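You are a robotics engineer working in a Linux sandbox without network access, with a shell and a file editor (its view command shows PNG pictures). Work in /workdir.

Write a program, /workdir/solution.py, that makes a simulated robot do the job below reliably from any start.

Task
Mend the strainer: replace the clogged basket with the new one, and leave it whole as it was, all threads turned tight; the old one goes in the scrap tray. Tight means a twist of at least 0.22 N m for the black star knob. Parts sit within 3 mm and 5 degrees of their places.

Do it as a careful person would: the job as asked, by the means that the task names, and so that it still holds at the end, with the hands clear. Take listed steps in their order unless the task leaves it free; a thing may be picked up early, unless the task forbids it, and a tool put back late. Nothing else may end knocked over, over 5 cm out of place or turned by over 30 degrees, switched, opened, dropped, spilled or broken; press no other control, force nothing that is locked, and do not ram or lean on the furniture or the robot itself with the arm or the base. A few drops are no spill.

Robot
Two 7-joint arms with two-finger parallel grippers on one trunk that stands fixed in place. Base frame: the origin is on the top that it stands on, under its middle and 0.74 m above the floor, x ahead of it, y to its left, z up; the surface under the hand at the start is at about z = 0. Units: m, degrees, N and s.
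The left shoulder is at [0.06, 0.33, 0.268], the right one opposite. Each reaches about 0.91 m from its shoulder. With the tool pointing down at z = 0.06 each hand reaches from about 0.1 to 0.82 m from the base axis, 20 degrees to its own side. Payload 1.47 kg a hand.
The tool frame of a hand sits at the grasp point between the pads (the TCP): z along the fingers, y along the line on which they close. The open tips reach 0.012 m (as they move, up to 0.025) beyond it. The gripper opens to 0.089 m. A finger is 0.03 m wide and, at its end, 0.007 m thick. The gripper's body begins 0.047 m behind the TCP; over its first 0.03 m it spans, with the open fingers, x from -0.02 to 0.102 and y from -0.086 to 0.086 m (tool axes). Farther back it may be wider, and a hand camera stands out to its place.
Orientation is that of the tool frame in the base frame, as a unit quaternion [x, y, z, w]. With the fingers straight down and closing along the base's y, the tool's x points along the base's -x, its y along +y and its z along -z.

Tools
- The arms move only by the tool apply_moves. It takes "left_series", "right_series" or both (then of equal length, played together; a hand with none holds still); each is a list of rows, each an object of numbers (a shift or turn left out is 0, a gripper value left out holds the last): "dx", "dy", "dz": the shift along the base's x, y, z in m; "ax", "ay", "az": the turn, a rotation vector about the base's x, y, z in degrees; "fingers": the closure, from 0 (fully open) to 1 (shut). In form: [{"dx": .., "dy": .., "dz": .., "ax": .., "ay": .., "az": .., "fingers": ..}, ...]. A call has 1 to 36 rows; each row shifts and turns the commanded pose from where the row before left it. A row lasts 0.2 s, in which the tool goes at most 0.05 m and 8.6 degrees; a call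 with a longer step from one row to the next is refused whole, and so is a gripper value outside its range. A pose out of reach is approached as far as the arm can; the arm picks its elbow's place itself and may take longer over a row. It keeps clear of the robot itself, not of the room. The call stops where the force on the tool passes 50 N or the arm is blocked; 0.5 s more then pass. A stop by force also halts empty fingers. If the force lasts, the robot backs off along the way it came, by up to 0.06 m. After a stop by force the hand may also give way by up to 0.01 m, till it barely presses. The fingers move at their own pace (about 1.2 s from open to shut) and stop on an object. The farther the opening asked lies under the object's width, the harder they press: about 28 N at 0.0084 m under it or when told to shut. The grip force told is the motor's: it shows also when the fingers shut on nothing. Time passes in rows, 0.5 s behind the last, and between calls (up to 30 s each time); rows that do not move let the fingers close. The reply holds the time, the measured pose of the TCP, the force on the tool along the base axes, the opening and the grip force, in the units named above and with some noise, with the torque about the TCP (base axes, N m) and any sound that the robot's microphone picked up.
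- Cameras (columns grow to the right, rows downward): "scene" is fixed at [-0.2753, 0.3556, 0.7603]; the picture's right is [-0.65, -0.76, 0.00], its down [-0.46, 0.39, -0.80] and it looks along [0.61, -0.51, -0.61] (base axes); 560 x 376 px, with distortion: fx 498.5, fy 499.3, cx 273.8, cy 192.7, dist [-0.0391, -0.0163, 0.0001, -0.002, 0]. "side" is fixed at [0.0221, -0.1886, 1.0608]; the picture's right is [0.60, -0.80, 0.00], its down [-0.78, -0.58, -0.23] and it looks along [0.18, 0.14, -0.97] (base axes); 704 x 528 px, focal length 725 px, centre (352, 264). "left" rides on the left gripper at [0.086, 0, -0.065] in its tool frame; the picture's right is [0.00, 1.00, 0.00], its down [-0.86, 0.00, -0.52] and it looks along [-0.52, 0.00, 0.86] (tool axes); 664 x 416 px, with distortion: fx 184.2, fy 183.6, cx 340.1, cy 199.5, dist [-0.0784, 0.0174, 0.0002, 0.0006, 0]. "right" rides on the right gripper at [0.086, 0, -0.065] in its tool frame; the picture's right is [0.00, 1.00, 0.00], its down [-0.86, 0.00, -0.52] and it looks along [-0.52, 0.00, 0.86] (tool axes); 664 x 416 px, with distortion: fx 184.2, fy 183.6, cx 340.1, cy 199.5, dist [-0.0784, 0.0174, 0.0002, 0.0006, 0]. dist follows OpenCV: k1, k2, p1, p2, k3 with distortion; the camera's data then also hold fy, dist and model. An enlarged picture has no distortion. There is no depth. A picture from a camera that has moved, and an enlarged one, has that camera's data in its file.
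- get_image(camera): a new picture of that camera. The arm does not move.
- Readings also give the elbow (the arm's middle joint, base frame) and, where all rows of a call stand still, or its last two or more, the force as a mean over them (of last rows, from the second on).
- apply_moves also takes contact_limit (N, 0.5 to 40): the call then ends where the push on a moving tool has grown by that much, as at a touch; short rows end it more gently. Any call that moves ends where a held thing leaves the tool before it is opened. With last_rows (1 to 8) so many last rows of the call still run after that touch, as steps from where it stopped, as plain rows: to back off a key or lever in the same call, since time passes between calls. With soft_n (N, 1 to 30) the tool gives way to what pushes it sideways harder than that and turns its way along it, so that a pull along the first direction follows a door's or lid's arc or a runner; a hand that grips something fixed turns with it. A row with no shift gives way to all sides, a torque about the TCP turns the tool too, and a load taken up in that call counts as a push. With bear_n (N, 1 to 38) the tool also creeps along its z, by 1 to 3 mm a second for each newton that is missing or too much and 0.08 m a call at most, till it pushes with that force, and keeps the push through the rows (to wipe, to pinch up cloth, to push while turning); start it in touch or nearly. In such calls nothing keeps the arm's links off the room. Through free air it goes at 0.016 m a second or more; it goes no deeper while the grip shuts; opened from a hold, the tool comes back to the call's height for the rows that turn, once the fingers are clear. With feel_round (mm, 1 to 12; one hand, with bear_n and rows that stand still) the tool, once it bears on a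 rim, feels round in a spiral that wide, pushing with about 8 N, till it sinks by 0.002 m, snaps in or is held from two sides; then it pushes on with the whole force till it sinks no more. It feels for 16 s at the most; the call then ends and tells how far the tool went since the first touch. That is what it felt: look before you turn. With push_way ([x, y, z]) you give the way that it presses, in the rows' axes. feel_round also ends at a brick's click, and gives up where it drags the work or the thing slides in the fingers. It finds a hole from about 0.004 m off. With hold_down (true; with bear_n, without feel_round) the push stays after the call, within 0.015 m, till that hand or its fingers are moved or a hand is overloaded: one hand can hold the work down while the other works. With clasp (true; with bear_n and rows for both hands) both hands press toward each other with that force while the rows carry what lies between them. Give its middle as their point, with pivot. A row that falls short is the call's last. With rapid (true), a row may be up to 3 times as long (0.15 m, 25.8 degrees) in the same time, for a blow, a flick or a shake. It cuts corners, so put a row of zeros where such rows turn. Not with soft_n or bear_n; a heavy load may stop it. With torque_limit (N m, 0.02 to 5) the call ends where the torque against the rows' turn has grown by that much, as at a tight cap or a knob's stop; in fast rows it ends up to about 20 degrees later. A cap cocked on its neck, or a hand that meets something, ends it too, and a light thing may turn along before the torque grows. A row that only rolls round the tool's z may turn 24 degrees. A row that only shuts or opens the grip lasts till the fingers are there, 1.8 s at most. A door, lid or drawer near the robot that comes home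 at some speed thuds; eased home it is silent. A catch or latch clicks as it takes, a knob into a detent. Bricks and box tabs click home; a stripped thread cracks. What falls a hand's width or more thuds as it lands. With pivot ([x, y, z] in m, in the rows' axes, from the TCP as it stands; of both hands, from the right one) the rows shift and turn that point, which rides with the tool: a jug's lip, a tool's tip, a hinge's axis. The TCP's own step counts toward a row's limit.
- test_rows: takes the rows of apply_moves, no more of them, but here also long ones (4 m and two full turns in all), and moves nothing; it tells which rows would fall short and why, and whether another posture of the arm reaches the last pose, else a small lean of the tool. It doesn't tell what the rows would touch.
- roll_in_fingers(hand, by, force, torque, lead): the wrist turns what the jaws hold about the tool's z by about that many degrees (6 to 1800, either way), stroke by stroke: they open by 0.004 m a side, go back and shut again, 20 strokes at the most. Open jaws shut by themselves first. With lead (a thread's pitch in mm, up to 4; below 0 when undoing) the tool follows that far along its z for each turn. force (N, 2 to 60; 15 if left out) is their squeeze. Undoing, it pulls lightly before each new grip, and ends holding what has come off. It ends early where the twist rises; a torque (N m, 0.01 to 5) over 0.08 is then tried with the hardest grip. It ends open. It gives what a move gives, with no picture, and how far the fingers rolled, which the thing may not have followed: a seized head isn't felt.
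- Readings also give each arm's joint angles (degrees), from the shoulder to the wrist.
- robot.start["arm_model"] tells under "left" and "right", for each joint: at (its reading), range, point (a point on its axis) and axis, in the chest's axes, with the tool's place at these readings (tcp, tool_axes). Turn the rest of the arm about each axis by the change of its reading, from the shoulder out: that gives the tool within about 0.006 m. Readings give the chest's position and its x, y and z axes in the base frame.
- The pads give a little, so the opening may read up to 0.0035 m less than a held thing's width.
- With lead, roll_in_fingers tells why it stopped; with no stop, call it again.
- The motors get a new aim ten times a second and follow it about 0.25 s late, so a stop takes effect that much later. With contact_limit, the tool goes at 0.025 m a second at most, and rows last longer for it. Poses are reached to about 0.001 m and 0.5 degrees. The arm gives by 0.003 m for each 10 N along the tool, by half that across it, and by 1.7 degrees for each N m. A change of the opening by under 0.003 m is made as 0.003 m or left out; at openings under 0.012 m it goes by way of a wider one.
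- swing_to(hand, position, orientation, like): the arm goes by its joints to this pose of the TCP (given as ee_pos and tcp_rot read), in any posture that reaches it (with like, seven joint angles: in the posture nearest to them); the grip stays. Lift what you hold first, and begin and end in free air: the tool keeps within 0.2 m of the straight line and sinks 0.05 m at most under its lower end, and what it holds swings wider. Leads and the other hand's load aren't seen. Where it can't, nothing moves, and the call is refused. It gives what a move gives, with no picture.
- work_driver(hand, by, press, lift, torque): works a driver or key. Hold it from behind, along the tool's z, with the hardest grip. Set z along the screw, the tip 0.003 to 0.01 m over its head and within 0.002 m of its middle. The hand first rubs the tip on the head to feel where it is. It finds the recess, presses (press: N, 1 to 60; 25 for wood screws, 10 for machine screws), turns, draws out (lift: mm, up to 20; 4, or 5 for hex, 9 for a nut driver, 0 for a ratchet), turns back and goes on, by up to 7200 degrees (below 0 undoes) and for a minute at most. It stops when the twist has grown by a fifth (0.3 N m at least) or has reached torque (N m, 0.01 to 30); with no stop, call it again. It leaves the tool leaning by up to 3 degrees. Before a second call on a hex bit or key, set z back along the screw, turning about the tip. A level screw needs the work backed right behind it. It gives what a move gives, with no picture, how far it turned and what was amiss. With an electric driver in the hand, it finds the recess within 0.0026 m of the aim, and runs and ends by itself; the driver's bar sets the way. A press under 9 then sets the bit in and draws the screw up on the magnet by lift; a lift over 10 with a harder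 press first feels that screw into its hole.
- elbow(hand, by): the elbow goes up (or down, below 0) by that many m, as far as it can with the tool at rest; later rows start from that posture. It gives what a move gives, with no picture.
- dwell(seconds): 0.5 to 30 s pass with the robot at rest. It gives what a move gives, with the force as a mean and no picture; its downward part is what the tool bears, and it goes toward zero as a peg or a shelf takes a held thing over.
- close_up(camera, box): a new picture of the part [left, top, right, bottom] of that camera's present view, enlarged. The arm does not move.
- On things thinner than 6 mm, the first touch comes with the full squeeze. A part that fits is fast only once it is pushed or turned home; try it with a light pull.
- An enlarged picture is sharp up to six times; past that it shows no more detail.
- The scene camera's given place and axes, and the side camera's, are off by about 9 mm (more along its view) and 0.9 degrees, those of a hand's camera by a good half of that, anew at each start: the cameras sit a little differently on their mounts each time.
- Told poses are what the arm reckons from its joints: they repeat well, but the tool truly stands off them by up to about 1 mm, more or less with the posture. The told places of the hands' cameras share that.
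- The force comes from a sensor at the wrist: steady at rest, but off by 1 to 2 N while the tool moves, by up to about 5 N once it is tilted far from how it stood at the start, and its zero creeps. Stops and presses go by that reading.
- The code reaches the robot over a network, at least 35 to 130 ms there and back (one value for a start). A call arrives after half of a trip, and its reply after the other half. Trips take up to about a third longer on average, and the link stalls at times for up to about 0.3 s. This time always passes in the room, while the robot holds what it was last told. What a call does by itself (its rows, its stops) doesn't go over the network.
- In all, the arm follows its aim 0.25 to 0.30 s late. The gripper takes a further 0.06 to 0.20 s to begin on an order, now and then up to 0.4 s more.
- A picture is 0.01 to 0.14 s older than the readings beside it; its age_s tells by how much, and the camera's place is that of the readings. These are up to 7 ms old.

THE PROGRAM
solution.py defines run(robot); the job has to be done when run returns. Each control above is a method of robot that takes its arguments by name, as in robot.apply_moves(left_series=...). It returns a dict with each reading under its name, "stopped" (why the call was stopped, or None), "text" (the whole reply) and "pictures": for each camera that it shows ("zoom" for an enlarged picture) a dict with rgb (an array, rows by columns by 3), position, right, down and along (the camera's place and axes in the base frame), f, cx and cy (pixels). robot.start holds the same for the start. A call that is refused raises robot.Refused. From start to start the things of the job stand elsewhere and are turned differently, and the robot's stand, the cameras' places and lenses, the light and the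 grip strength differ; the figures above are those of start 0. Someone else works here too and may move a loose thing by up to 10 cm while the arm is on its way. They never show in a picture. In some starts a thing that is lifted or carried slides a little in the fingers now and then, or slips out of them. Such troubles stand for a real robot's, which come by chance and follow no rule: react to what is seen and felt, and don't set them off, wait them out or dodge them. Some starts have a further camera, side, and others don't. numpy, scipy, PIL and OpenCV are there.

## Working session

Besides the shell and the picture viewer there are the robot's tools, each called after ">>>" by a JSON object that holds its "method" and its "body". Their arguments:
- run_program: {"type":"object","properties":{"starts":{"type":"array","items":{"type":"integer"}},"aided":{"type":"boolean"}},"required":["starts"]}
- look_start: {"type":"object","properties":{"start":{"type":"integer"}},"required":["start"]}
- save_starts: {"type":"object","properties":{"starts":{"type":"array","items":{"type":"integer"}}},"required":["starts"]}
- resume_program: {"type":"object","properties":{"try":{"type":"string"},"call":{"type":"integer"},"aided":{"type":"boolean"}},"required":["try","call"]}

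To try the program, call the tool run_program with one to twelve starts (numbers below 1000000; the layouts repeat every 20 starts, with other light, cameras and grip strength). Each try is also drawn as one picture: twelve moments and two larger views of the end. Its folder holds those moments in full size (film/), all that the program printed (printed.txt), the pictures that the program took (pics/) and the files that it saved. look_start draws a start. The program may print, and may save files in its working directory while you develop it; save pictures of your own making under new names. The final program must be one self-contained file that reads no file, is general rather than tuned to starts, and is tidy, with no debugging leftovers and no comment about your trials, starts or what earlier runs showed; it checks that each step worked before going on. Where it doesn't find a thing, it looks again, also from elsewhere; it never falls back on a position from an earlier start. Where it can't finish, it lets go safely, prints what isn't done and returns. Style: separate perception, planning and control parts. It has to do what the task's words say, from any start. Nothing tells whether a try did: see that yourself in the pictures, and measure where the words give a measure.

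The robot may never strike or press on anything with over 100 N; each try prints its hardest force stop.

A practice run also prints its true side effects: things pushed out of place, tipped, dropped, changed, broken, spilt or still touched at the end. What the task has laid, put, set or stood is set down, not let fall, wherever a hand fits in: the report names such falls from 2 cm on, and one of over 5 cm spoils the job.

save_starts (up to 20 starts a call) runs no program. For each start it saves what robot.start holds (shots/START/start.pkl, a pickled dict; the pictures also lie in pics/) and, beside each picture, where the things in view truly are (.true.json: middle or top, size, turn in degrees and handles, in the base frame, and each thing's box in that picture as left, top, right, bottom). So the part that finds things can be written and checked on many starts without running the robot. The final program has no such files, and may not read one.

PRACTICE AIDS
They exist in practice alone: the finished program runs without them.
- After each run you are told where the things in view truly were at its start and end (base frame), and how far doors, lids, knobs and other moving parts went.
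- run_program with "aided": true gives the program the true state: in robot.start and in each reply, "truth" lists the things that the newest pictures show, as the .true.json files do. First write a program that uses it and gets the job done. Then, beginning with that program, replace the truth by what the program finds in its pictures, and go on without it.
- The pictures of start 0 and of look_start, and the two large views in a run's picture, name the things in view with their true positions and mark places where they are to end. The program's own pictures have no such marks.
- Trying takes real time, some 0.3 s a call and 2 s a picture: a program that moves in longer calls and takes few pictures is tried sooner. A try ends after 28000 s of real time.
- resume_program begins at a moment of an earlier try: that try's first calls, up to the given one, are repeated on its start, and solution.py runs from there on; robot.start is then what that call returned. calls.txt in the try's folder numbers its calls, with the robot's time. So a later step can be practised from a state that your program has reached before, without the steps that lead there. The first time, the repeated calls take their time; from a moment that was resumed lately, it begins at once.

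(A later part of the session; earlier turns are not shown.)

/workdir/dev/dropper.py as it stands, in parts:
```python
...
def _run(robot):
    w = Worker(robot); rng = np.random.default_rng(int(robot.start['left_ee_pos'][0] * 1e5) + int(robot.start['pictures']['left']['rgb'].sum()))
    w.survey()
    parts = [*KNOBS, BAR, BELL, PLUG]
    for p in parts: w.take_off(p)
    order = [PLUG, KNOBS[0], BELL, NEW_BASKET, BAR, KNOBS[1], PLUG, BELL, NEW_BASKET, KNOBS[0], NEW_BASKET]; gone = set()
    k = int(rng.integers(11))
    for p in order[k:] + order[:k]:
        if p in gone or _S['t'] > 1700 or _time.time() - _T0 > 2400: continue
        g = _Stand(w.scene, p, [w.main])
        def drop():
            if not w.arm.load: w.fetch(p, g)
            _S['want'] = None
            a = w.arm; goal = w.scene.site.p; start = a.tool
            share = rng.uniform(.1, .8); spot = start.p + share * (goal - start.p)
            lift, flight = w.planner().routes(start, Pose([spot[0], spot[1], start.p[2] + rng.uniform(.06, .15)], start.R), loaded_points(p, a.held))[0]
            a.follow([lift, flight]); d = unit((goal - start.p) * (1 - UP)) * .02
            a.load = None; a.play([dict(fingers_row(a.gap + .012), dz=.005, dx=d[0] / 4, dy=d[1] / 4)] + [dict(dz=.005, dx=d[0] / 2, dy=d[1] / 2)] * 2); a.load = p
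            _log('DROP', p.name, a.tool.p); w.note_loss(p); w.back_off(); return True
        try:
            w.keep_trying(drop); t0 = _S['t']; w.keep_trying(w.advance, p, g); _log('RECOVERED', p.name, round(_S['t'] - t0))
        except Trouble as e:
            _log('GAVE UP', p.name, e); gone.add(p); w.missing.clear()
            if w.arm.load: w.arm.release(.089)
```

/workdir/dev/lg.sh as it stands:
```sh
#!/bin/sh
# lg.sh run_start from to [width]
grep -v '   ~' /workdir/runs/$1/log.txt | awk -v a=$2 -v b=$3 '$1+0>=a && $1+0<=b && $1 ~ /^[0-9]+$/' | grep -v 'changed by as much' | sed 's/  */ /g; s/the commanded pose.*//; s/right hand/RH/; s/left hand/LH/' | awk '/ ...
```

>>> {"method": "run_program", "body": {"starts": [500,501,502,504,505,506,509,510,511,513,514,518], "aided": true}}

```text
start 500: the program ran to its end; ended at 410 s after 261 calls; force stops 0; side effects: none; picture: runs/023_start500/film.png
truly, at the start (base frame, m): new basket middle [0.293, 0.031, 0.036], turned 72.0 degrees; bell cover middle [0.148, 0.007, 0.098], turned -45.0 degrees; yellow clamp bar middle [0.148, 0.007, 0.158], turned -45.0 degrees; black star knob middle [0.103, 0.052, 0.175], turned -45.0 degrees; black star knob middle [0.194, -0.038, 0.175], turned -45.0 degrees; scrap tray top [0.403, -0.219, 0.004], turned -45.0 degrees; leaflet middle [0.417, 0.198, 0.133], turned -63.0 degrees; scrap tray middle [0.403, -0.219, 0.02], turned -45.0 degrees
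truly, at the end (base frame, m): new basket middle [0.293, 0.031, 0.036], turned 72.0 degrees; magnet plug middle [0.148, 0.007, 0.106], turned -45.0 degrees; bell cover middle [0.106, -0.149, 0.054], turned 15.0 degrees; yellow clamp bar middle [0.53, -0.119, 0.006], turned -15.0 degrees; black star knob middle [0.234, -0.191, 0.011], turned -113.0 degrees; black star knob middle [0.292, -0.106, 0.011], turned 115.0 degrees; clogged basket middle [0.148, 0.007, 0.066], turned -45.0 degrees; scrap tray top [0.403, -0.219, 0.004], turned -45.0 degrees; scrap tray middle [0.403, -0.219, 0.02], turned -45.0 degrees; red-plugged valve body middle [-0.153, 0.045, 0.027], turned -32.0 degrees
CRASH Trouble('the magnet plug is out of reach')

start 501: the program ran to its end; ended at 2068 s after 1337 calls; force stops 0; side effects: none; picture: runs/023_start501/film.png
truly, at the start (base frame, m): new basket middle [0.151, -0.197, 0.036], turned 54.0 degrees; bell cover middle [0.26, -0.15, 0.098], turned -90.0 degrees; yellow clamp bar middle [0.26, -0.15, 0.158], turned -90.0 degrees; black star knob middle [0.26, -0.086, 0.175], turned -90.0 degrees; black star knob middle [0.26, -0.214, 0.175], turned -90.0 degrees; scrap tray top [0.28, -0.49, 0.004], turned -90.0 degrees; leaflet middle [0.513, -0.054, 0.133], turned -92.0 degrees; scrap tray middle [0.28, -0.49, 0.02], turned -90.0 degrees
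truly, at the end (base frame, m): new basket middle [0.159, -0.269, 0.023], turned -10.0 degrees; magnet plug middle [0.161, -0.009, 0.018], turned -135.0 degrees; bell cover middle [0.489, -0.384, 0.054], turned -44.0 degrees; yellow clamp bar middle [0.242, 0.17, 0.006], turned -105.0 degrees; black star knob middle [0.261, 0.031, 0.011], turned -8.0 degrees; black star knob middle [0.305, -0.224, 0.021], turned -150.0 degrees; clogged basket middle [0.259, -0.15, 0.066], turned -90.0 degrees; scrap tray top [0.277, -0.491, 0.004], turned -92.0 degrees; scrap tray middle [0.277, -0.491, 0.02], turned -92.0 degrees; leaflet middle [0.607, -0.045, 0.133], turned -71.0 degrees

start 502: the program ran to its end; ended at 1564 s after 1080 calls; force stops 0; side effects: none; picture: runs/023_start502/film.png
truly, at the start (base frame, m): new basket middle [0.218, -0.002, 0.036], turned -47.0 degrees; bell cover middle [0.31, -0.1, 0.098], turned -90.0 degrees; yellow clamp bar middle [0.31, -0.1, 0.158], turned -90.0 degrees; black star knob middle [0.31, -0.036, 0.175], turned -90.0 degrees; black star knob middle [0.31, -0.164, 0.175], turned -90.0 degrees; scrap tray top [0.33, -0.44, 0.004], turned -90.0 degrees; scrap tray middle [0.33, -0.44, 0.02], turned -90.0 degrees; leaflet middle [0.583, -0.138, 0.133], turned -82.0 degrees
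truly, at the end (base frame, m): new basket middle [0.191, -0.024, 0.023], turned 135.0 degrees; magnet plug middle [0.473, -0.459, 0.018], turned -136.0 degrees; bell cover middle [0.39, 0.14, 0.054], turned -90.0 degrees; yellow clamp bar middle [0.268, 0.2, 0.006], turned -105.0 degrees; black star knob middle [0.309, 0.08, 0.011], turned 86.0 degrees; black star knob middle [0.39, -0.237, 0.011], turned -76.0 degrees; clogged basket middle [0.166, -0.14, 0.023], turned 135.0 degrees; scrap tray top [0.333, -0.451, 0.004], turned -95.0 degrees; leaflet middle [0.583, -0.138, 0.133], turned -82.0 degrees; red-plugged valve body middle [0.124, 0.14, 0.027], turned -77.0 degrees; scrap tray middle [0.333, -0.451, 0.02], turned -95.0 degrees

start 504: the program ran to its end; ended at 2102 s after 1470 calls; force stops 0; side effects: none; picture: runs/023_start504/film.png
truly, at the start (base frame, m): new basket middle [0.502, 0.174, 0.036], turned 94.0 degrees; bell cover middle [0.5, -0.01, 0.098], turned 180.0 degrees; yellow clamp bar middle [0.5, -0.01, 0.158], turned 180.0 degrees; black star knob middle [0.564, -0.01, 0.175], turned -180.0 degrees; black star knob middle [0.436, -0.01, 0.175], turned -180.0 degrees; scrap tray top [0.16, -0.03, 0.004], turned 180.0 degrees; leaflet middle [0.514, -0.257, 0.076], turned 161.0 degrees
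truly, at the end (base frame, m): new basket middle [0.516, 0.335, 0.036], turned 95.0 degrees; magnet plug middle [0.3, -0.051, 0.018], turned -60.0 degrees; bell cover middle [0.269, 0.093, 0.054], turned -48.0 degrees; yellow clamp bar middle [0.427, 0.096, 0.015], turned -179.0 degrees; black star knob middle [0.396, 0.144, 0.011], turned -57.0 degrees; black star knob middle [0.338, 0.05, 0.011], turned 29.0 degrees; clogged basket middle [0.5, -0.01, 0.066], turned -180.0 degrees; scrap tray top [0.16, -0.03, 0.004], turned 180.0 degrees; scrap tray middle [0.16, -0.03, 0.02], turned 180.0 degrees; leaflet middle [0.514, -0.257, 0.076], turned 161.0 degrees

start 505: the program ran to its end; ended at 1505 s after 1020 calls; force stops 0; side effects: strainer bell on the floor; strainer magnet was dropped, not set down; strainer yoke was dropped, not set down; strainer bell was dropped, not set down; picture: runs/023_start505/film.png
truly, at the start (base frame, m): new basket middle [0.244, 0.096, 0.036], turned 46.0 degrees; bell cover middle [0.361, 0.205, 0.098], turned -135.0 degrees; yellow clamp bar middle [0.361, 0.205, 0.158], turned -135.0 degrees; black star knob middle [0.406, 0.25, 0.175], turned -135.0 degrees; black star knob middle [0.315, 0.16, 0.175], turned -135.0 degrees; scrap tray top [0.134, -0.05, 0.004], turned -135.0 degrees; red-plugged valve body middle [0.399, 0.506, 0.027], turned -122.0 degrees; leaflet middle [0.563, 0.019, 0.133], turned -127.0 degrees
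truly, at the end (base frame, m): new basket middle [0.269, -0.095, 0.036], turned -158.0 degrees; magnet plug middle [0.428, 0.351, 0.018], turned -136.0 degrees; bell cover middle [0.227, 0.616, -0.704], turned -76.0 degrees; yellow clamp bar middle [0.449, 0.162, 0.006], turned -137.0 degrees; black star knob middle [0.679, 0.299, 0.016], turned 99.0 degrees; black star knob middle [0.335, 0.003, 0.011], turned -158.0 degrees; clogged basket middle [0.36, 0.205, 0.066], turned -135.0 degrees; scrap tray top [0.131, -0.041, 0.004], turned -140.0 degrees; scrap tray middle [0.131, -0.041, 0.02], turned -140.0 degrees; leaflet middle [0.578, 0.003, 0.133], turned -126.0 degrees

start 506: the program ran to its end; ended at 1539 s after 1203 calls; force stops 0; side effects: none; picture: runs/023_start506/film.png
truly, at the start (base frame, m): new basket middle [0.31, 0.041, 0.036], turned -107.0 degrees; bell cover middle [0.148, 0.007, 0.098], turned -45.0 degrees; yellow clamp bar middle [0.148, 0.007, 0.158], turned -45.0 degrees; black star knob middle [0.103, 0.052, 0.175], turned -45.0 degrees; black star knob middle [0.194, -0.038, 0.175], turned -45.0 degrees; scrap tray top [0.366, -0.137, 0.004], turned 115.0 degrees; leaflet middle [0.347, 0.332, 0.133], turned -47.0 degrees; scrap tray middle [0.366, -0.137, 0.02], turned 115.0 degrees
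truly, at the end (base frame, m): new basket middle [0.243, 0.082, 0.036], turned 160.0 degrees; magnet plug middle [0.207, 0.113, 0.018], turned -107.0 degrees; bell cover middle [0.453, 0.009, 0.054], turned -105.0 degrees; yellow clamp bar middle [0.276, -0.021, 0.028], turned -60.0 degrees; black star knob middle [0.538, -0.102, 0.011], turned 22.0 degrees; black star knob middle [0.236, 0.146, 0.015], turned 119.0 degrees; clogged basket middle [0.148, 0.177, 0.036], turned -105.0 degrees; scrap tray top [0.364, -0.139, 0.004], turned 117.0 degrees; leaflet middle [0.347, 0.332, 0.133], turned -47.0 degrees; scrap tray middle [0.364, -0.139, 0.02], turned 117.0 degrees; red-plugged valve body middle [-0.153, 0.045, 0.027], turned -32.0 degrees

start 509: the program ran to its end; ended at 2246 s after 1446 calls; force stops 0; side effects: none; picture: runs/023_start509/film.png
truly, at the start (base frame, m): new basket middle [0.004, -0.223, 0.036], turned 40.0 degrees; bell cover middle [0.21, -0.1, 0.098], turned -90.0 degrees; yellow clamp bar middle [0.21, -0.1, 0.158], turned -90.0 degrees; black star knob middle [0.21, -0.036, 0.175], turned -90.0 degrees; black star knob middle [0.21, -0.164, 0.175], turned -90.0 degrees; scrap tray top [0.26, -0.338, 0.004], turned -23.0 degrees; leaflet middle [0.535, -0.109, 0.133], turned -100.0 degrees; scrap tray middle [0.26, -0.338, 0.02], turned -23.0 degrees
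truly, at the end (base frame, m): new basket middle [0.413, -0.413, 0.036], turned -29.0 degrees; magnet plug middle [0.407, -0.118, 0.018], turned 19.0 degrees; bell cover middle [0.212, 0.181, 0.054], turned -150.0 degrees; yellow clamp bar middle [0.312, 0.141, 0.006], turned -90.0 degrees; black star knob middle [0.191, 0.081, 0.011], turned 71.0 degrees; black star knob middle [0.21, -0.06, 0.06], turned -104.0 degrees; clogged basket middle [0.209, -0.101, 0.066], turned -88.0 degrees; scrap tray top [0.261, -0.338, 0.004], turned -23.0 degrees; scrap tray middle [0.261, -0.338, 0.02], turned -23.0 degrees; leaflet middle [0.535, -0.109, 0.133], turned -100.0 degrees

start 510: the program ran to its end; ended at 1775 s after 1340 calls; force stops 0; side effects: strainer magnet on the floor; strainer bell was dropped, not set down; strainer magnet was dropped, not set down; pressed on wally- with the arm or base; picture: runs/023_start510/film.png
truly, at the start (base frame, m): new basket middle [0.483, -0.104, 0.036], turned 118.0 degrees; bell cover middle [0.5, 0.01, 0.098], turned 0.0 degrees; yellow clamp bar middle [0.5, 0.01, 0.158], turned 0.0 degrees; black star knob middle [0.436, 0.01, 0.175], turned 0.0 degrees; black star knob middle [0.564, 0.01, 0.175], turned 0.0 degrees; scrap tray top [0.701, 0.071, 0.004], turned -139.0 degrees; red-plugged valve body middle [0.26, -0.176, 0.027], turned 13.0 degrees
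truly, at the end (base frame, m): new basket middle [0.429, -0.207, 0.023], turned -168.0 degrees; bell cover middle [0.415, 0.106, 0.054], turned -18.0 degrees; yellow clamp bar middle [0.239, -0.03, 0.006], turned 0.0 degrees; black star knob middle [0.206, 0.28, 0.016], turned -17.0 degrees; black star knob middle [0.39, -0.247, 0.011], turned 97.0 degrees; clogged basket middle [0.575, 0.174, 0.036], turned -180.0 degrees; scrap tray top [0.701, 0.071, 0.004], turned -139.0 degrees; leaflet middle [0.551, 0.355, 0.133], turned -2.0 degrees

start 511: the program ran to its end; ended at 2570 s after 1567 calls; force stops 0; side effects: none; picture: runs/023_start511/film.png
truly, at the start (base frame, m): new basket middle [0.665, -0.04, 0.036], turned 168.0 degrees; bell cover middle [0.5, -0.01, 0.098], turned 180.0 degrees; yellow clamp bar middle [0.5, -0.01, 0.158], turned 180.0 degrees; black star knob middle [0.564, -0.01, 0.175], turned -180.0 degrees; black star knob middle [0.436, -0.01, 0.175], turned -180.0 degrees; scrap tray top [0.16, -0.03, 0.004], turned 180.0 degrees; leaflet middle [0.634, -0.212, 0.133], turned -179.0 degrees
truly, at the end (base frame, m): new basket middle [0.665, -0.04, 0.036], turned 168.0 degrees; magnet plug middle [0.261, 0.094, 0.018], turned -179.0 degrees; bell cover middle [0.32, -0.048, 0.054], turned -164.0 degrees; yellow clamp bar middle [0.351, 0.152, 0.006], turned -143.0 degrees; black star knob middle [0.158, 0.269, 0.016], turned 42.0 degrees; black star knob middle [0.341, 0.052, 0.011], turned 59.0 degrees; clogged basket middle [0.5, -0.01, 0.066], turned -180.0 degrees; scrap tray top [0.155, -0.028, 0.004], turned 175.0 degrees; scrap tray middle [0.155, -0.028, 0.02], turned 175.0 degrees

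start 513: the program ran to its end; ended at 1756 s after 1202 calls; force stops 0; side effects: strainer bell on the floor; strainer bell was dropped, not set down; strainer magnet was dropped, not set down; strainer yoke was dropped, not set down; picture: runs/023_start513/film.png
truly, at the start (base frame, m): new basket middle [0.701, 0.107, 0.036], turned 78.0 degrees; bell cover middle [0.5, 0.01, 0.098], turned 0.0 degrees; yellow clamp bar middle [0.5, 0.01, 0.158], turned 0.0 degrees; black star knob middle [0.436, 0.01, 0.175], turned 0.0 degrees; black star knob middle [0.564, 0.01, 0.175], turned 0.0 degrees; scrap tray top [0.84, 0.03, 0.004], turned 0.0 degrees; leaflet middle [0.444, 0.36, 0.133], turned -10.0 degrees; red-plugged valve body middle [0.26, -0.176, 0.027], turned 13.0 degrees
truly, at the end (base frame, m): new basket middle [0.331, -0.181, 0.023], turned -104.0 degrees; magnet plug middle [0.429, 0.086, 0.018], turned 1.0 degrees; bell cover middle [1.332, 0.051, -0.704], turned 100.0 degrees; yellow clamp bar middle [0.505, -0.083, 0.006], turned -10.0 degrees; black star knob middle [0.321, 0.031, 0.011], turned 171.0 degrees; black star knob middle [0.908, -0.084, 0.011], turned 45.0 degrees; clogged basket middle [0.5, 0.01, 0.066], turned 0.0 degrees; scrap tray top [0.84, 0.03, 0.004], turned 0.0 degrees; red-plugged valve body middle [0.26, -0.176, 0.027], turned 13.0 degrees; leaflet middle [0.444, 0.366, 0.133], turned -8.0 degrees

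start 514: the program ran to its end; ended at 1569 s after 1081 calls; force stops 0; side effects: strainer bell on the floor; strainer basket was dropped, not set down; strainer magnet was dropped, not set down; strainer bell was dropped, not set down; strainer yoke was dropped, not set down; picture: runs/023_start514/film.png
truly, at the start (base frame, m): new basket middle [0.298, -0.209, 0.036], turned 161.0 degrees; bell cover middle [0.26, -0.05, 0.098], turned -90.0 degrees; yellow clamp bar middle [0.26, -0.05, 0.158], turned -90.0 degrees; black star knob middle [0.26, 0.014, 0.175], turned -90.0 degrees; black star knob middle [0.26, -0.114, 0.175], turned -90.0 degrees; scrap tray top [0.28, -0.39, 0.004], turned -90.0 degrees; leaflet middle [0.559, -0.091, 0.133], turned -107.0 degrees; scrap tray middle [0.28, -0.39, 0.02], turned -90.0 degrees
truly, at the end (base frame, m): new basket middle [0.261, 0.111, 0.036], turned 48.0 degrees; magnet plug middle [0.155, -0.004, 0.018], turned 79.0 degrees; bell cover middle [0.303, -0.286, -0.704], turned -93.0 degrees; yellow clamp bar middle [0.353, 0.121, 0.006], turned -85.0 degrees; black star knob middle [0.462, 0.255, 0.011], turned -129.0 degrees; black star knob middle [-0.096, -0.083, 0.011], turned 131.0 degrees; clogged basket middle [0.26, -0.052, 0.066], turned -92.0 degrees; scrap tray top [0.278, -0.392, 0.004], turned -90.0 degrees; red-plugged valve body middle [0.074, 0.19, 0.027], turned -77.0 degrees; leaflet middle [0.601, -0.114, 0.133], turned -112.0 degrees

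start 518: the program ran to its end; ended at 1944 s after 1266 calls; force stops 0; side effects: none; picture: runs/023_start518/film.png
truly, at the start (base frame, m): new basket middle [0.41, -0.129, 0.036], turned 117.0 degrees; bell cover middle [0.26, -0.05, 0.098], turned -90.0 degrees; yellow clamp bar middle [0.26, -0.05, 0.158], turned -90.0 degrees; black star knob middle [0.26, 0.014, 0.175], turned -90.0 degrees; black star knob middle [0.26, -0.114, 0.175], turned -90.0 degrees; scrap tray top [0.283, -0.31, 0.004], turned -20.0 degrees; scrap tray middle [0.283, -0.31, 0.02], turned -20.0 degrees; leaflet middle [0.612, 0.066, 0.133], turned -82.0 degrees
truly, at the end (base frame, m): new basket middle [0.41, -0.129, 0.036], turned 117.0 degrees; magnet plug middle [0.42, 0.089, 0.018], turned 165.0 degrees; bell cover middle [0.12, -0.111, 0.054], turned -105.0 degrees; yellow clamp bar middle [0.36, 0.248, 0.006], turned -45.0 degrees; black star knob middle [0.32, 0.11, 0.011], turned 144.0 degrees; black star knob middle [0.491, 0.151, 0.015], turned -103.0 degrees; clogged basket middle [0.26, -0.05, 0.066], turned -90.0 degrees; scrap tray top [0.295, -0.315, 0.004], turned -20.0 degrees; scrap tray middle [0.295, -0.315, 0.02], turned -20.0 degrees
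```

```bash
cd /workdir; for d in runs/023_*; do echo "== ${d#*start}: $(grep 'RECOVERED\|GAVE UP' $d/log.txt | sed 's/  */ /g; s/^ //' | awk '{ $2=""; print }' | sed 's/RECOVERED /+/; s/GAVE UP /FAIL /; s/  / /; s/magnet //; s/ cover//; s/clamp //; s/first //; s/second //; s/new //' | tr '\n' ';' | cut -c1-600)"; done; dev/lg.sh 023_start500 240 262 170
```

```text
== 500: 
== 501: 442 +bell 221;557 FAIL basket the new basket is out of reach;1337 +knob 1211;
== 502: 362 +basket 133;436 +knob 80;1080 FAIL basket the hand met something on its way to the new basket;
== 504: 386 +bell 148;433 +basket 38;1470 FAIL bar the clamp bar is nowhere to be seen;
== 505: 293 +bar 17;442 FAIL knob the second knob is out of reach;491 +plug 15;795 FAIL bell the bell cover is nowhere to be seen;958 +basket 146;1020 +knob 54;
== 506: 335 +bar 18;412 +knob 79;445 +plug 17;506 +bell 47;663 +basket 40;918 FAIL knob the hand met something on its way to the first knob;1136 +basket 140;1203 +plug 70;
== 509: 289 +basket 15;446 +knob 140;706 +basket 278;736 +plug 19;1446 FAIL knob the first knob was not where it should be;
== 510: 349 +knob 111;385 +plug 16;420 +bell 15;495 +basket 68;564 +knob 33;615 +basket 16;1340 FAIL plug stopped in row 8 (left hand): the arm was blocked; the commanded pose is now the measured one;
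== 511: 332 FAIL basket a pose was out of reach;368 +bar 19;1567 FAIL knob the second knob was not where it should be;
== 513: 358 +basket 114;392 +knob 20;480 +basket 98;516 +plug 17;585 +knob 67;730 FAIL bell the bell cover is nowhere to be seen;917 FAIL basket the new basket is nowhere to be seen;971 +bar 15;1202 +knob 347;
== 514: 282 +bar 18;393 +knob 68;429 +plug 16;734 FAIL bell the bell cover is nowhere to be seen;905 +basket 187;945 FAIL knob the first knob is out of reach;1081 +basket 170;
== 518: 1266 FAIL knob the hand met something on its way to the first knob;
   [2 short: the arm would meet the other arm]
 245 401.5 at left [ 0.1064 -0.1477 0.0989] yaw 60 lean 0 cost 2.1 j -55 24 47 e -1
 246 403.9 felt True dz 4.4 [-0.2 -0.6 -3.7]
 246 403.9 let_go bell cover
 251 408.4 at left [ 0.1065 -0.1479 0.1241] yaw 60 lean 0 cost 0.0 j -57 19 49 e -1
 252 408.4 rest bell 0.66 [ 0.1056 -0.1473 0. ] yaw 59 tilt 0 err [-0.4 1.7 0. ] ttilt 0
 252 408.4 take_off magnet plug
 252 408.4 fetch magnet plug TableGoal
 252 408.4 grips left 0.0s [(0.1, 0, 0), (0.5, -90, 0), (2.2, 180, 0)]
   [9 short: the arm would meet the other arm]
 261 408.4 at left [ 0.1065 -0.1479 0.1241] yaw 60 lean 0 NONE j -57 19 49 e -1
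 261 408.4 !! Trouble the magnet plug is out of reach
 261 408.4 Traceback (most recent call last):
 261 408.4 END
```

```bash
cd /workdir; grep -n 'test_rows' runs/023_start500/log.txt | tail -12 | cut -c1-230; tail -12 runs/023_start500/calls.txt | cut -c1-260; grep -h 'test_rows' runs/02[123]_*/log.txt | sed 's/.*(row [0-9]*: //; s/[;)].*//' | sort | uniq -c | sort -rn | head
```

```text
159: 234  391.8       . test_rows  | left hand would fall short: row 1, 2 (row 1: the arm would meet the other arm; short by 0.018 m and 9.0 degrees; another posture of the arm reaches the last pose)
162: 240  396.9       . test_rows  | left hand would fall short: row 4 (row 4: the arm would meet the other arm; short by 0.015 m and 4.0 degrees; another posture of the arm reaches the last pose)
163: 241  396.9       . test_rows  | left hand would fall short: row 6, 7, 8 (row 6: the arm would meet the other arm; short by 0.004 m and 0.0 degrees; another posture of the arm reaches the last pose)
173: 253  408.4       . test_rows  | left hand would fall short: row 1 (row 1: the arm would meet the other arm; short by 0.026 m and 0.0 degrees; another posture of the arm reaches the last pose)
174: 254  408.4       . test_rows  | left hand would fall short: row 1 (row 1: the arm would meet the other arm; short by 0.026 m and 0.0 degrees; another posture of the arm reaches the last pose)
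175: 255  408.4       . test_rows  | left hand would fall short: row 1, 2, 3, 4, 5, 6, 7 (row 1: the arm would meet the other arm; short by 0.025 m and 0.0 degrees; another posture of the arm reaches the las
176: 256  408.4       . test_rows  | left hand would fall short: row 1, 2 (row 1: the arm would meet the other arm; short by 0.026 m and 0.0 degrees; another posture of the arm reaches the last pose)
177: 257  408.4       . test_rows  | left hand would fall short: row 1 (row 1: the arm would meet the other arm; short by 0.026 m and 0.0 degrees; another posture of the arm reaches the last pose)
178: 258  408.4       . test_rows  | left hand would fall short: row 1, 2, 3, 4, 5, 6, 7, 8, 9, 10, 11, 12, 13, 14, 15, 16 (row 1: the arm would meet the other arm; short by 0.025 m and 0.0 degrees; another 
179: 259  408.4       . test_rows  | left hand would fall short: row 1, 2 (row 1: the arm would meet the other arm; short by 0.026 m and 0.0 degrees; another posture of the arm reaches the last pose)
180: 260  408.4       . test_rows  | left hand would fall short: row 1 (row 1: the arm would meet the other arm; short by 0.026 m and 0.0 degrees; another posture of the arm reaches the last pose)
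181: 261  408.4       . test_rows  | left hand would fall short: row 1, 2, 3, 4, 5, 6, 7, 8, 9, 10, 11, 12, 13, 14, 15, 16, 17, 18, 19, 20, 21, 22, 23, 24, 25, 26, 27, 28, 29, 30, 31, 32 (row 1: the arm woul
250 407.6 s apply_moves
251 408.4 s apply_moves
252 408.5 s close_up
253 408.7 s test_rows
254 408.8 s test_rows
255 408.9 s test_rows
256 409.0 s test_rows
257 409.1 s test_rows
258 409.2 s test_rows
259 409.4 s test_rows
260 409.4 s test_rows
261 409.5 s test_rows
    281 the arm would meet the other arm
    149 the arm is stretched
    120 the arm would meet the robot's body
     72 joint 1 at its end (1 is at the shoulder
      5 joint 2, 4 at its end (1 is at the shoulder
      2 the arm would meet the other a
      2 the arm would meet the other
      2 the arm would meet the othe
      1 the arm would meet the robot's bo
      1 the arm would meet the 
```

View /workdir/runs/023_start500/film.png

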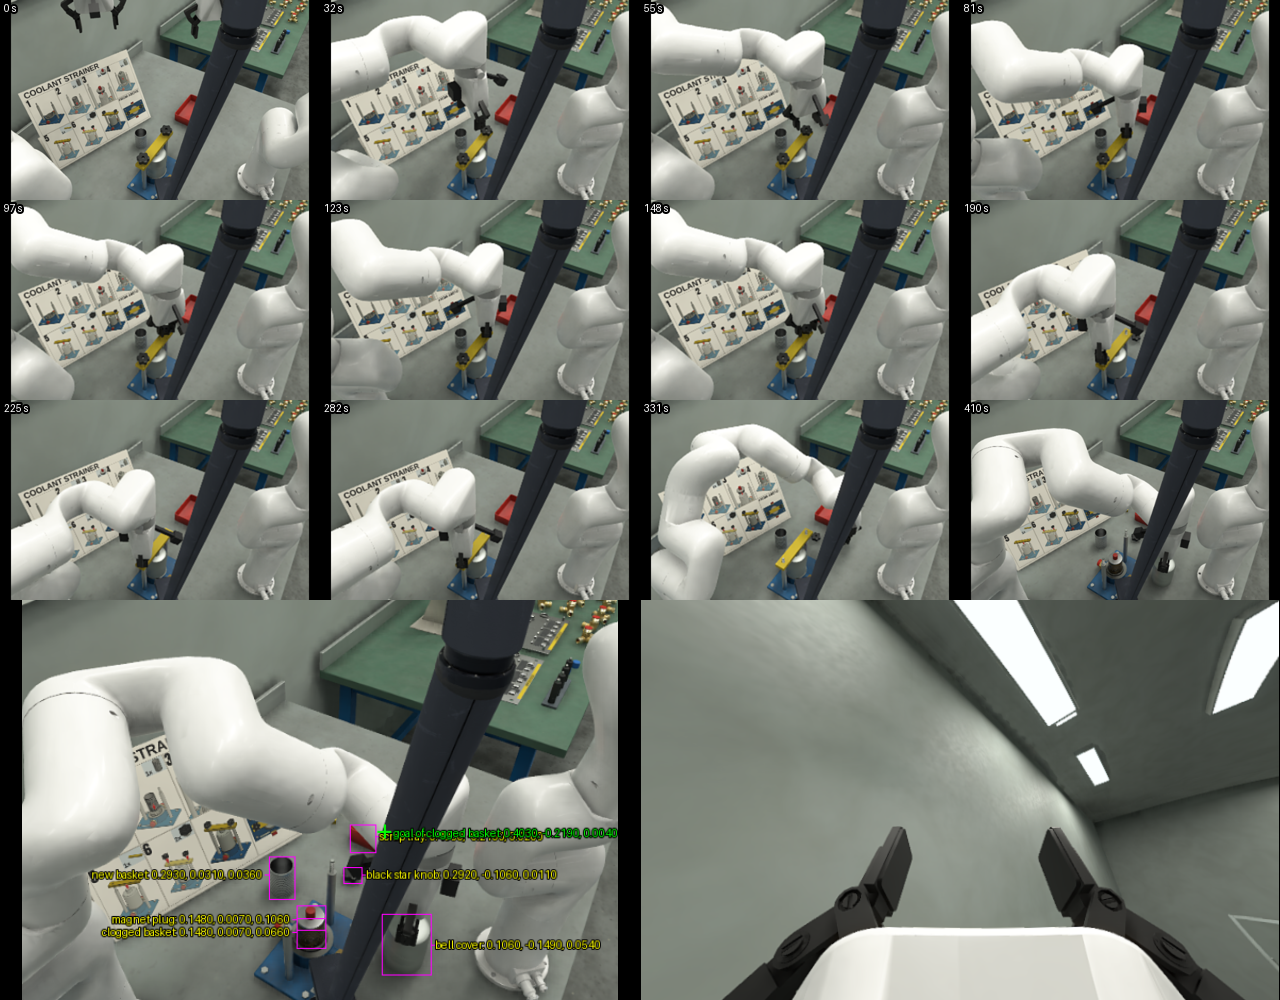

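```bash
cd /workdir; cat > dev/ev.sh <<'E'
#!/bin/sh
# ev.sh run from to : condensed events
dev/lg.sh $1 $2 $3 ${4:-125} | grep -v ' cand \| grips \|fetch\|let_go\|go_home\|set_down\| felt False\| gap ' | cut -d' ' -f2,4- | sed 's/ j -\?[0-9]* -\?[0-9]* -\?[0-9]* e -\?[0-9]*//; s/the hand met something on its way to/BUMP/; s/was not where it should be//' | head -${5:-45}
E
chmod +x dev/ev.sh; echo 501; dev/ev.sh 023_start501 470 560; echo 511; dev/ev.sh 023_start511 255 335 125 22
```

```text
501
471 at right [ 0.2001 -0.2734 0.2996] yaw -10 lean -0 cost 1.6
475 at right [ 0.1609 -0.2327 0.3 ] yaw 70 lean 0 cost 1.6
476 identify new basket 2s 0.42 [ 0.1521 -0.3039 0.0203] yaw 164 tilt 87 err [-0.3 0.4 -0.9] ttilt 90
 [6 short: the arm would meet the robot's body]
484 at right [ 0.1593 -0.2658 0.1711] yaw 79 lean -30 cost 11.4
485 rest new basket 0.40 [ 0.1526 -0.3012 0.0189] yaw 162 tilt 86 err [ 0.4 3.1 -1.5] ttilt 90
485 !! Lost the new basket 
487 search new basket
491 at right [ 0.1521 -0.304 0.301 ] yaw 16 lean -0 cost 0.9
492 new [[0.155, -0.269], [0.248, -0.457]] truth [([0.159, -0.269, 0.023], 90)]
496 at right [ 0.1948 -0.2679 0.3003] yaw -7 lean 0 cost 1.6
501 at right [ 0.156 -0.2286 0.2996] yaw 73 lean 0 cost 1.6
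502 identify new basket 2s 0.39 [ 0.1515 -0.304 0.0218] yaw 165 tilt 89 err [ 0.5 0.1 -0.4] ttilt 90
506 at right [ 0.2478 -0.4564 0.3006] yaw -104 lean 0 cost 0.1
511 at right [ 0.2478 -0.4564 0.2999] yaw 36 lean -0 cost 0.1
512 identify new basket 1s 0.13 [ 0.252 -0.4724 0.072 ] yaw 179 tilt 180 err [ 93. -203.4 13. ] ttilt 90
516 at right [ 0.1923 -0.344 0.3003] yaw 146 lean -0 cost 1.9
517 new [[0.162, -0.266]] truth [([0.159, -0.269, 0.023], 90)]
521 at right [ 0.2026 -0.2656 0.3008] yaw 167 lean -0 cost 1.3
526 at right [ 0.1616 -0.266 0.2998] yaw 32 lean -0 cost 0.0
531 at right [ 0.1625 -0.2265 0.2998] yaw -103 lean -0 cost 1.3
532 identify new basket 2s 0.43 [ 0.1654 -0.2328 0.0216] yaw -10 tilt 90 err [ 0.1 0.8 -1.3] ttilt 90
 [18 short: the arm would meet the robot's body]
550 at right [ 0.1625 -0.2265 0.2998] yaw -103 lean -0 NONE
554 at right [ 0.1628 -0.2263 0.4193] yaw -103 lean -0 cost 0.0
557 at left [0.3309 0.2968 0.4206] yaw 0 lean 0 NONE
557 !! Trouble the new basket is out of reach
557 GAVE UP new basket the new basket is out of reach
511
258 at right [0.2614 0.0922 0.0702] yaw 45 lean -1 cost 2.0
259 held plug 0.49 moved [-0.2 0.2 0.2] lean -0.2 err [ 0.5 -0. -0.4] ttilt 1
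263 at right [0.2616 0.093 0.0695] yaw 45 lean -0 cost 2.0
264 felt True dz 3.8 [-0.1 -0.1 -1.6]
268 at right [0.2617 0.0941 0.0839] yaw 45 lean 0 cost 0.0
269 rest plug 0.75 [0.2621 0.094 0. ] yaw 44 tilt 0 err [ 1.1 0. -0.5] ttilt 0
272 . apply_moves | RH out of reach, approached as far as the arm can: row 1 (row 1: the arm is stretched; short by 0.
272 !! Setback a pose was out of reach
274 . apply_moves | RH out of reach, approached as far as the arm can: row 1 (row 1: the arm is stretched; short by 0.
274 !! Setback a pose was out of reach
277 . apply_moves | RH out of reach, approached as far as the arm can: row 1 (row 1: the arm is stretched; short by 0.
277 !! Setback a pose was out of reach
279 . apply_moves | RH out of reach, approached as far as the arm can: row 1 (row 1: the arm is stretched; short by 0.
279 !! Setback a pose was out of reach
282 . apply_moves | RH out of reach, approached as far as the arm can: row 1 (row 1: the arm is stretched; short by 0.
282 !! Setback a pose was out of reach
284 . apply_moves | RH out of reach, approached as far as the arm can: row 1 (row 1: the arm is stretched; short by 0.
284 !! Setback a pose was out of reach
286 . apply_moves | RH out of reach, approached as far as the arm can: row 3 (row 3: the arm is stretched; short by 0.
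286 !! Setback a pose was out of reach
288 . apply_moves | RH out of reach, approached as far as the arm can: row 1 (row 1: the arm is stretched; short by 0.
288 !! Setback a pose was out of reach
```

```bash
cd /workdir; echo 501k; dev/ev.sh 023_start501 558 1337 110 2000 | grep '!!\|identify\|drags\|DROP' | head -30; echo 502; dev/ev.sh 023_start502 437 1080 120 2000 | grep '!!\|identify\|drags\|DROP\|seated' | head -24
```

```text
501k
573 DROP first knob [ 0.2891 -0.2003 0.2166]
606 identify knob 2s 0.23 [ 0.3122 -0.4256 0.017 ] yaw 172 tilt 91 err [ 8.9 -190.8 -4.1] ttilt 0
626 identify knob 4s 0.32 [ 0.298 -0.3868 0.0094] yaw -47 tilt 55 err [ -7.2 -171.8 -5.3] ttilt 0
641 identify knob 1s 0.12 [ 0.1637 -0.2438 0.0173] yaw 52 tilt 56 err [-132.2 -19. 2.5] ttilt 0
651 identify knob 5s 0.46 [ 0.3514 -0.4791 0.0205] yaw -91 tilt 90 err [ 35.4 -254.8 -0.5] ttilt 0
672 !! Lost the first knob 
691 identify knob 2s 0.08 [ 0.2505 -0.2549 0.0166] yaw 176 tilt 88 err [-54.3 -20. -4. ] ttilt 0
701 identify knob 2s 0.17 [ 0.6559 -0.186 0.0161] yaw -152 tilt 85 err [344.4 46.9 -4. ] ttilt 0
714 identify knob 3s 0.12 [ 0.6855 -0.2698 0.0179] yaw -162 tilt 95 err [378.7 -35. -4.1] ttilt 0
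728 identify knob 2s 0.37 [ 0.2082 -0.4578 0.0177] yaw 102 tilt 95 err [ -85.9 -233.2 -4.2] ttilt 0
743 identify knob 4s 0.20 [ 0.694 -0.2188 0.0173] yaw 27 tilt 92 err [393.2 -4.9 -4.1] ttilt 0
758 identify knob 3s 0.34 [ 0.3037 -0.2215 0.0001] yaw 29 tilt 0 err [-1.3 2.5 -9.9] ttilt 0
773 identify knob 2s 0.23 [ 0.1723 -0.2342 0.008 ] yaw 28 tilt 0 err [-132.7 -10.2 -2. ] ttilt 0
782 identify knob 10s 0.54 [ 0.3559 -0.4577 0.02 ] yaw -95 tilt 89 err [ 39.9 -233. -0.8] ttilt 0
782 drags 0.1s [(9.5, 'right', -94, 0, 0.022, [0.09, -0.05]), (9.9, 'right', -94, -15, 0.022, [0.09, -
792 !! Lost the first knob 
809 identify knob 3s 0.20 [ 0.6381 -0.1614 0.0174] yaw -67 tilt 93 err [322.7 59.1 -4.1] ttilt 0
819 identify knob 3s 0.40 [ 0.3096 -0.1482 0.0163] yaw 87 tilt 88 err [15.6 75.8 -4.3] ttilt 0
834 identify knob 3s 0.16 [ 0.6724 -0.1758 0.0178] yaw -60 tilt 95 err [357.2 44.2 -4.2] ttilt 0
849 identify knob 2s 0.45 [ 0.2102 -0.4424 0.0168] yaw 85 tilt 89 err [ -83.8 -218.9 -3.9] ttilt 0
864 !! Setback BUMP the first knob
876 !! Lost the first knob 
895 identify knob 3s 0.40 [ 0.2105 -0.4454 0.0177] yaw 88 tilt 91 err [ -83.5 -222.1 -3.5] ttilt 0
900 !! Lost the first knob 
918 identify knob 3s 0.41 [ 0.3096 -0.1486 0.0164] yaw 87 tilt 88 err [15.6 75.5 -4.1] ttilt 0
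923 !! Lost the first knob 
940 identify knob 2s 0.27 [ 0.2551 -0.4243 0.0173] yaw -161 tilt 90 err [ -53.4 -189.9 -3.8] ttilt 0
965 identify knob 2s 0.23 [-0.118 0.2715 0.0084] yaw -134 tilt 50 err [-387.4 240.5 4.5] ttilt 0
980 identify knob 1s 0.19 [ 0.4991 -0.361 0.0169] yaw -167 tilt 90 err [ 191.6 -126.3 -4.1] ttilt 0
993 identify knob 4s 0.45 [ 0.3079 -0.425 0.0167] yaw 177 tilt 88 err [ 2.9 -190. -4. ] ttilt 0
502
457 DROP new basket [ 0.2664 -0.0745 0.2048]
477 identify new basket 2s 0.50 [ 0.2056 -0.0876 0.0227] yaw -131 tilt 90 err [ 0.2 -0.2 -0.1] ttilt 90
488 !! Lost the new basket 
504 identify new basket 2s 0.49 [ 0.1508 -0.0409 0.0224] yaw 49 tilt 90 err [ 0. -0.4 -0.7] ttilt 90
557 !! Lost the new basket 
576 identify new basket 2s 0.11 [ 0.1733 -0.1759 0.023 ] yaw 166 tilt 89 err [ 13.6 -128.9 -12.6] ttilt 180
586 identify new basket 1s 0.41 [ 0.1707 -0.012 0.0719] yaw 177 tilt 180 err [ 2.7 0. -0.1] ttilt 180
612 !! Lost the new basket 
631 identify new basket 2s 0.15 [ 0.1928 -0.1144 0.021 ] yaw -47 tilt 89 err [ -23.7 -115.8 -1.4] ttilt 90
648 identify new basket 2s 0.14 [ 0.1929 -0.1146 0.0206] yaw -48 tilt 89 err [ -23.5 -116.1 -1.6] ttilt 90
658 identify new basket 2s 0.18 [ 0.3389 -0.1718 0.072 ] yaw 178 tilt 180 err [ 147.9 -147.8 13. ] ttilt 90
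673 identify new basket 2s 0.18 [ 0.3298 -0.3557 0.0232] yaw 87 tilt 91 err [ 174.7 -334.5 -0.3] ttilt 90
688 identify new basket 2s 0.42 [ 0.3041 -0.0648 0.0311] yaw 13 tilt 90 err [121.4 -75.8 8.2] ttilt 90
700 !! Lost the new basket 
718 seated new basket 0.22 [ 0.3241 -0.1073 0.0362] yaw 90 tilt 1 err [133.5 -82.9 49.2] ttilt 90
733 identify new basket 2s 0.12 [ 0.1347 -0.1575 0.0226] yaw 130 tilt 90 err [ -29.1 -110. -0.3] ttilt 90
753 identify new basket 2s 0.14 [ 0.1955 -0.1156 0.0237] yaw -40 tilt 91 err [ -19.2 -118.7 0.1] ttilt 90
768 identify new basket 2s 0.15 [ 0.3954 -0.2331 0. ] yaw 1 tilt 0 err [ 204.4 -209.1 13. ] ttilt 90
788 identify new basket 2s 0.41 [ 0.2783 -0.1166 0.0324] yaw 125 tilt 92 err [117.7 -73.4 8.3] ttilt 90
788 drags 0.1s [(46.0, 'right', -58, 60, 0.073, [-0.09, 0.05]), (47.6, 'right', -58, 45, 0.073, [-0.09, 0.05])]
794 !! Setback BUMP the new basket
796 drags 0.1s [(51.0, 'right', -58, 60, 0.073, [-0.09, 0.05]), (52.6, 'right', -58, 45, 0.073, [-0.09, 0.05])]
802 !! Lost the new basket 
821 seated new basket 0.22 [ 0.3256 -0.1067 0.0363] yaw 90 tilt 1 err [134.3 -82.7 49.3] ttilt 90
```

```bash
cd /workdir; for s in "504 434 1470" "505 294 442" "506 664 918" "509 737 1446" "510 616 1340" "511 369 1567" "513 731 917" "514 906 945" "518 200 1266"; do set -- $s; echo "== $1"; dev/ev.sh 023_start$1 $2 $3 120 2000 | grep '!!\|identify\|drags\|DROP\|seated' | head -10; done
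```

```text
== 504
462 DROP clamp bar [0.439 0.0732 0.1706]
482 identify bar 3s 0.16 [0.4263 0.0905 0.0002] yaw -179 tilt 0 err [-0.7 -5.5 -8.8] ttilt 90
491 identify bar 1s 0.00 [0.1834 0.284 0.0001] yaw -30 tilt 0 err [-243.6 188. -8.9] ttilt 90
511 identify bar 6s 0.13 [0.426 0.1063 0.0001] yaw 1 tilt 0 err [-1. 10.3 -8.9] ttilt 90
521 identify bar 1s 0.00 [0.2394 0.2877 0.0001] yaw -30 tilt 0 err [-187.6 191.7 -8.9] ttilt 90
535 identify bar 3s 0.00 [ 0.4689 -0.0472 0.0001] yaw 146 tilt 0 err [ 41.9 -143.2 -8.9] ttilt 90
550 identify bar 4s 0.19 [0.425 0.1031 0.0081] yaw -176 tilt 0 err [-2. 7.1 -0.9] ttilt 90
559 identify bar 1s 0.00 [ 0.0459 -0.1444 0.0041] yaw -31 tilt 0 err [-381.1 -240.4 -4.9] ttilt 90
569 identify bar 1s 0.00 [0.8168 0.2866 0.0001] yaw -30 tilt 0 err [389.8 190.6 -8.9] ttilt 90
593 identify bar 1s 0.00 [0.2001 0.2903 0.0001] yaw -30 tilt 0 err [-226.9 194.3 -8.9] ttilt 90
== 505
308 DROP second knob [0.4035 0.2399 0.2448]
322 seated knob 0.17 [0.4013 0.2583 0.1882] yaw 69 tilt 3 err [ 82.4 237.8 188.2] ttilt 0
335 identify knob 2s 0.28 [0.24 0.6347 0.0159] yaw -142 tilt 85 err [-446.8 343.4 0.8] ttilt 90
346 identify knob 2s 0.42 [ 0.1582 -0.0895 0.017 ] yaw 40 tilt 90 err [-153.8 -119. 5.9] ttilt 0
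346 drags 0.1s [(5.9, 'left', -141, 0, 0.022, [0.09, -0.05]), (6.0, 'left', 39, 0, 0.022, [0.09, -0.05])]
353 !! Lost the second knob 
388 identify knob 2s 0.00 [-0.2 0.0255 0.0172] yaw -38 tilt 91 err [-526.1 -3.9 6. ] ttilt 0
408 identify knob 2s 0.51 [ 0.4845 -0.444 0.0089] yaw -1 tilt 53 err [ 171.7 -471.2 4.5] ttilt 0
442 !! Trouble the second knob is out of reach
== 506
678 DROP first knob [0.164 0.0345 0.2143]
693 identify knob 2s 0.26 [0.2081 0.0584 0.0171] yaw -42 tilt 90 err [-36.3 -94.8 2. ] ttilt 55
703 identify knob 3s 0.52 [0.236 0.1359 0.0086] yaw 122 tilt 55 err [-0.1 -0.1 -0.1] ttilt 55
714 !! Setback BUMP the first knob
727 !! Setback BUMP the first knob
742 !! Setback BUMP the first knob
755 !! Setback BUMP the first knob
758 drags 0.1s [(16.3, 'right', -6, 0, 0.034, [-0.05, 0.03]), (16.5, 'right', 174, 0, 0.034, [-0.05, 0.03])]
764 !! Setback BUMP the first knob
768 drags 0.2s [(20.0, 'right', 174, 0, 0.034, [-0.05, 0.03])]
== 509
752 DROP first knob [ 0.2671 -0.0642 0.1809]
794 identify knob 2s 0.13 [-0.1659 0.2414 0.0077] yaw -141 tilt 44 err [-364.5 160.4 4.7] ttilt 0
822 identify knob 2s 0.00 [ 0.1182 -0.193 0.0171] yaw -167 tilt 55 err [ -99.4 -128.3 -36.6] ttilt 42
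832 identify knob 10s 0.49 [ 0.1851 -0.2921 0.0221] yaw 77 tilt 96 err [ -15. -236.6 -39.2] ttilt 42
837 !! Lost the first knob 
855 identify knob 2s 0.16 [ 0.2804 -0.0766 0.0163] yaw -55 tilt 88 err [ 61.9 -23.5 -43.2] ttilt 42
884 identify knob 3s 0.10 [ 0.1298 -0.091 0.0104] yaw 48 tilt 60 err [-70.7 -31.3 -44.1] ttilt 42
898 identify knob 2s 0.00 [ 0.1211 -0.1921 0.0172] yaw -169 tilt 55 err [ -96.3 -127. -36.5] ttilt 42
908 identify knob 10s 0.44 [ 0.1845 -0.2935 0.022 ] yaw 76 tilt 95 err [ -15.3 -237.7 -39. ] ttilt 42
913 !! Lost the first knob 
== 510
631 DROP magnet plug [ 0.4798 -0.0096 0.2608]
646 seated plug 0.22 [ 0.4936 -0.0049 0.0939] yaw -0 tilt 4 err [233.3 172.4 84.3] ttilt 0
661 identify plug 2s 0.23 [ 0.399 -0.2434 0.0286] yaw -47 tilt 132 err [126.2 -65.7 -10.2] ttilt 0
671 identify plug 2s 0.22 [0.2076 0.2796 0.035 ] yaw -180 tilt 180 
696 identify plug 3s 0.19 [ 0.3897 -0.2351 0.0288] yaw 81 tilt 132 err [136.6 -70.1 -9.8] ttilt 0
705 identify plug 2s 0.08 [0.6389 0.0949 0.0176] yaw -159 tilt 72 
723 identify plug 2s 0.07 [ 0.4216 -0.412 -0. ] yaw -0 tilt 0 err [ 161.6 -236. -9.5] ttilt 0
738 identify plug 2s 0.01 [ 0.4111 -0.0847 0.0259] yaw 140 tilt 73 err [155.2 107.6 3.9] ttilt 0
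748 identify plug 7s 0.18 [0.6831 0.0099 0.0331] yaw 57 tilt 133 
755 !! Setback stopped in row 8 (LH): the arm was blocked (forearm on something outside); 
== 511
384 DROP second knob [0.4715 0.0354 0.2134]
416 identify knob 2s 0.01 [ 0.4034 -0.0979 0.017 ] yaw -175 tilt 55 err [ 55.7 -143.9 12.3] ttilt 0
426 identify knob 9s 0.36 [0.1688 0.0436 0.021 ] yaw -6 tilt 90 err [-173.3 -19.3 10. ] ttilt 0
464 !! Setback stopped in row 10 (RH): the arm was blocked (forearm on something outside); 
495 identify knob 2s 0.01 [ 0.4035 -0.0969 0.0175] yaw -177 tilt 58 err [ 55.8 -142.5 12.4] ttilt 0
505 identify knob 9s 0.42 [0.2102 0.0427 0.0212] yaw 0 tilt 92 err [-131.2 -20.3 9.8] ttilt 0
505 drags 0.1s [(8.5, 'left', 178, 15, 0.023, [-0.05, 0.09]), (9.0, 'left', -92, 0, 0.037, [-0.05, 0.09])]
534 !! Lost the second knob 
551 identify knob 2s 0.22 [0.2524 0.0059 0.0173] yaw -71 tilt 92 err [-99.2 -49.2 5.9] ttilt 0
559 identify knob 2s 0.33 [0.1651 0.2627 0.0162] yaw -139 tilt 89 err [-0.5 1.7 0.5] ttilt 90
== 513
746 DROP new basket [ 0.4746 -0.1566 0.1626]
771 identify new basket 2s 0.33 [ 0.3987 -0.1852 0.0219] yaw -105 tilt 89 err [ 0.7 -1.5 -9.8] ttilt 71
791 identify new basket 3s 0.29 [ 0.3995 -0.1803 0.0223] yaw -100 tilt 89 err [ 1. 0.2 -9.3] ttilt 71
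800 identify new basket 2s 0.12 [0.783 0.0078 0.072 ] yaw -180 tilt 180 err [420. 182.8 4. ] ttilt 71
820 identify new basket 2s 0.30 [0.4641 0.0056 0.0301] yaw 97 tilt 89 err [136.7 186. -1.3] ttilt 71
834 identify new basket 3s 0.16 [0.7833 0.002 0.076 ] yaw 180 tilt 180 err [420.3 177. 8. ] ttilt 71
853 identify new basket 2s 0.12 [0.3932 0.0804 0.023 ] yaw -80 tilt 90 err [ -5.3 249.2 -9.1] ttilt 71
863 identify new basket 1s 0.19 [0.3443 0.4617 0.0239] yaw 90 tilt 91 err [ 17.2 635.5 -8.9] ttilt 71
882 identify new basket 3s 0.25 [ 0.3988 -0.1846 0.0219] yaw -105 tilt 89 err [ 0.8 -1.1 -9.7] ttilt 71
897 identify new basket 2s 0.11 [0.781 0.0306 0.072 ] yaw 180 tilt 180 err [418. 205.6 4. ] ttilt 71
== 514
919 DROP first knob [ 0.1986 -0.0791 0.1525]
938 identify knob 2s 0.54 [-0.0954 -0.0837 0.0219] yaw -169 tilt 180 err [ 0.6 -0.7 -0.1] ttilt 180
945 !! Trouble the first knob is out of reach
== 518
200 seated bar 0.82 [ 0.2607 -0.0513 0.1521] yaw 91 tilt 0 err [ 0.7 -1.3 0.1] ttilt 0
294 DROP first knob [ 0.2815 -0.0406 0.2393]
330 identify knob 1s 0.08 [-0.1213 -0.1898 0.0092] yaw -135 tilt 55 err [-450.3 -299.8 4.5] ttilt 0
370 identify knob 3s 0.10 [-0.1214 -0.1471 0.0091] yaw -135 tilt 55 err [-450.5 -257.2 4.3] ttilt 0
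389 identify knob 1s 0.02 [ 0.1776 -0.1372 0.0176] yaw -170 tilt 58 err [-150.1 -241.9 12.4] ttilt 0
399 identify knob 9s 0.40 [ 0.2054 -0.269 0.0221] yaw 79 tilt 95 err [-104.4 -383. 10.1] ttilt 0
438 !! Lost the first knob 
457 identify knob 3s 0.18 [ 0.2624 -0.687 0.0154] yaw -15 tilt 81 err [ -57.5 -807.9 6. ] ttilt 0
475 identify knob 2s 0.20 [ 0.2109 -0.0359 0.0181] yaw -76 tilt 94 err [-120. -147.2 6.2] ttilt 0
486 identify knob 2s 0.16 [ 0.1221 -0.7158 0.0178] yaw -80 tilt 95 err [-208.8 -826. 5.8] ttilt 0
```

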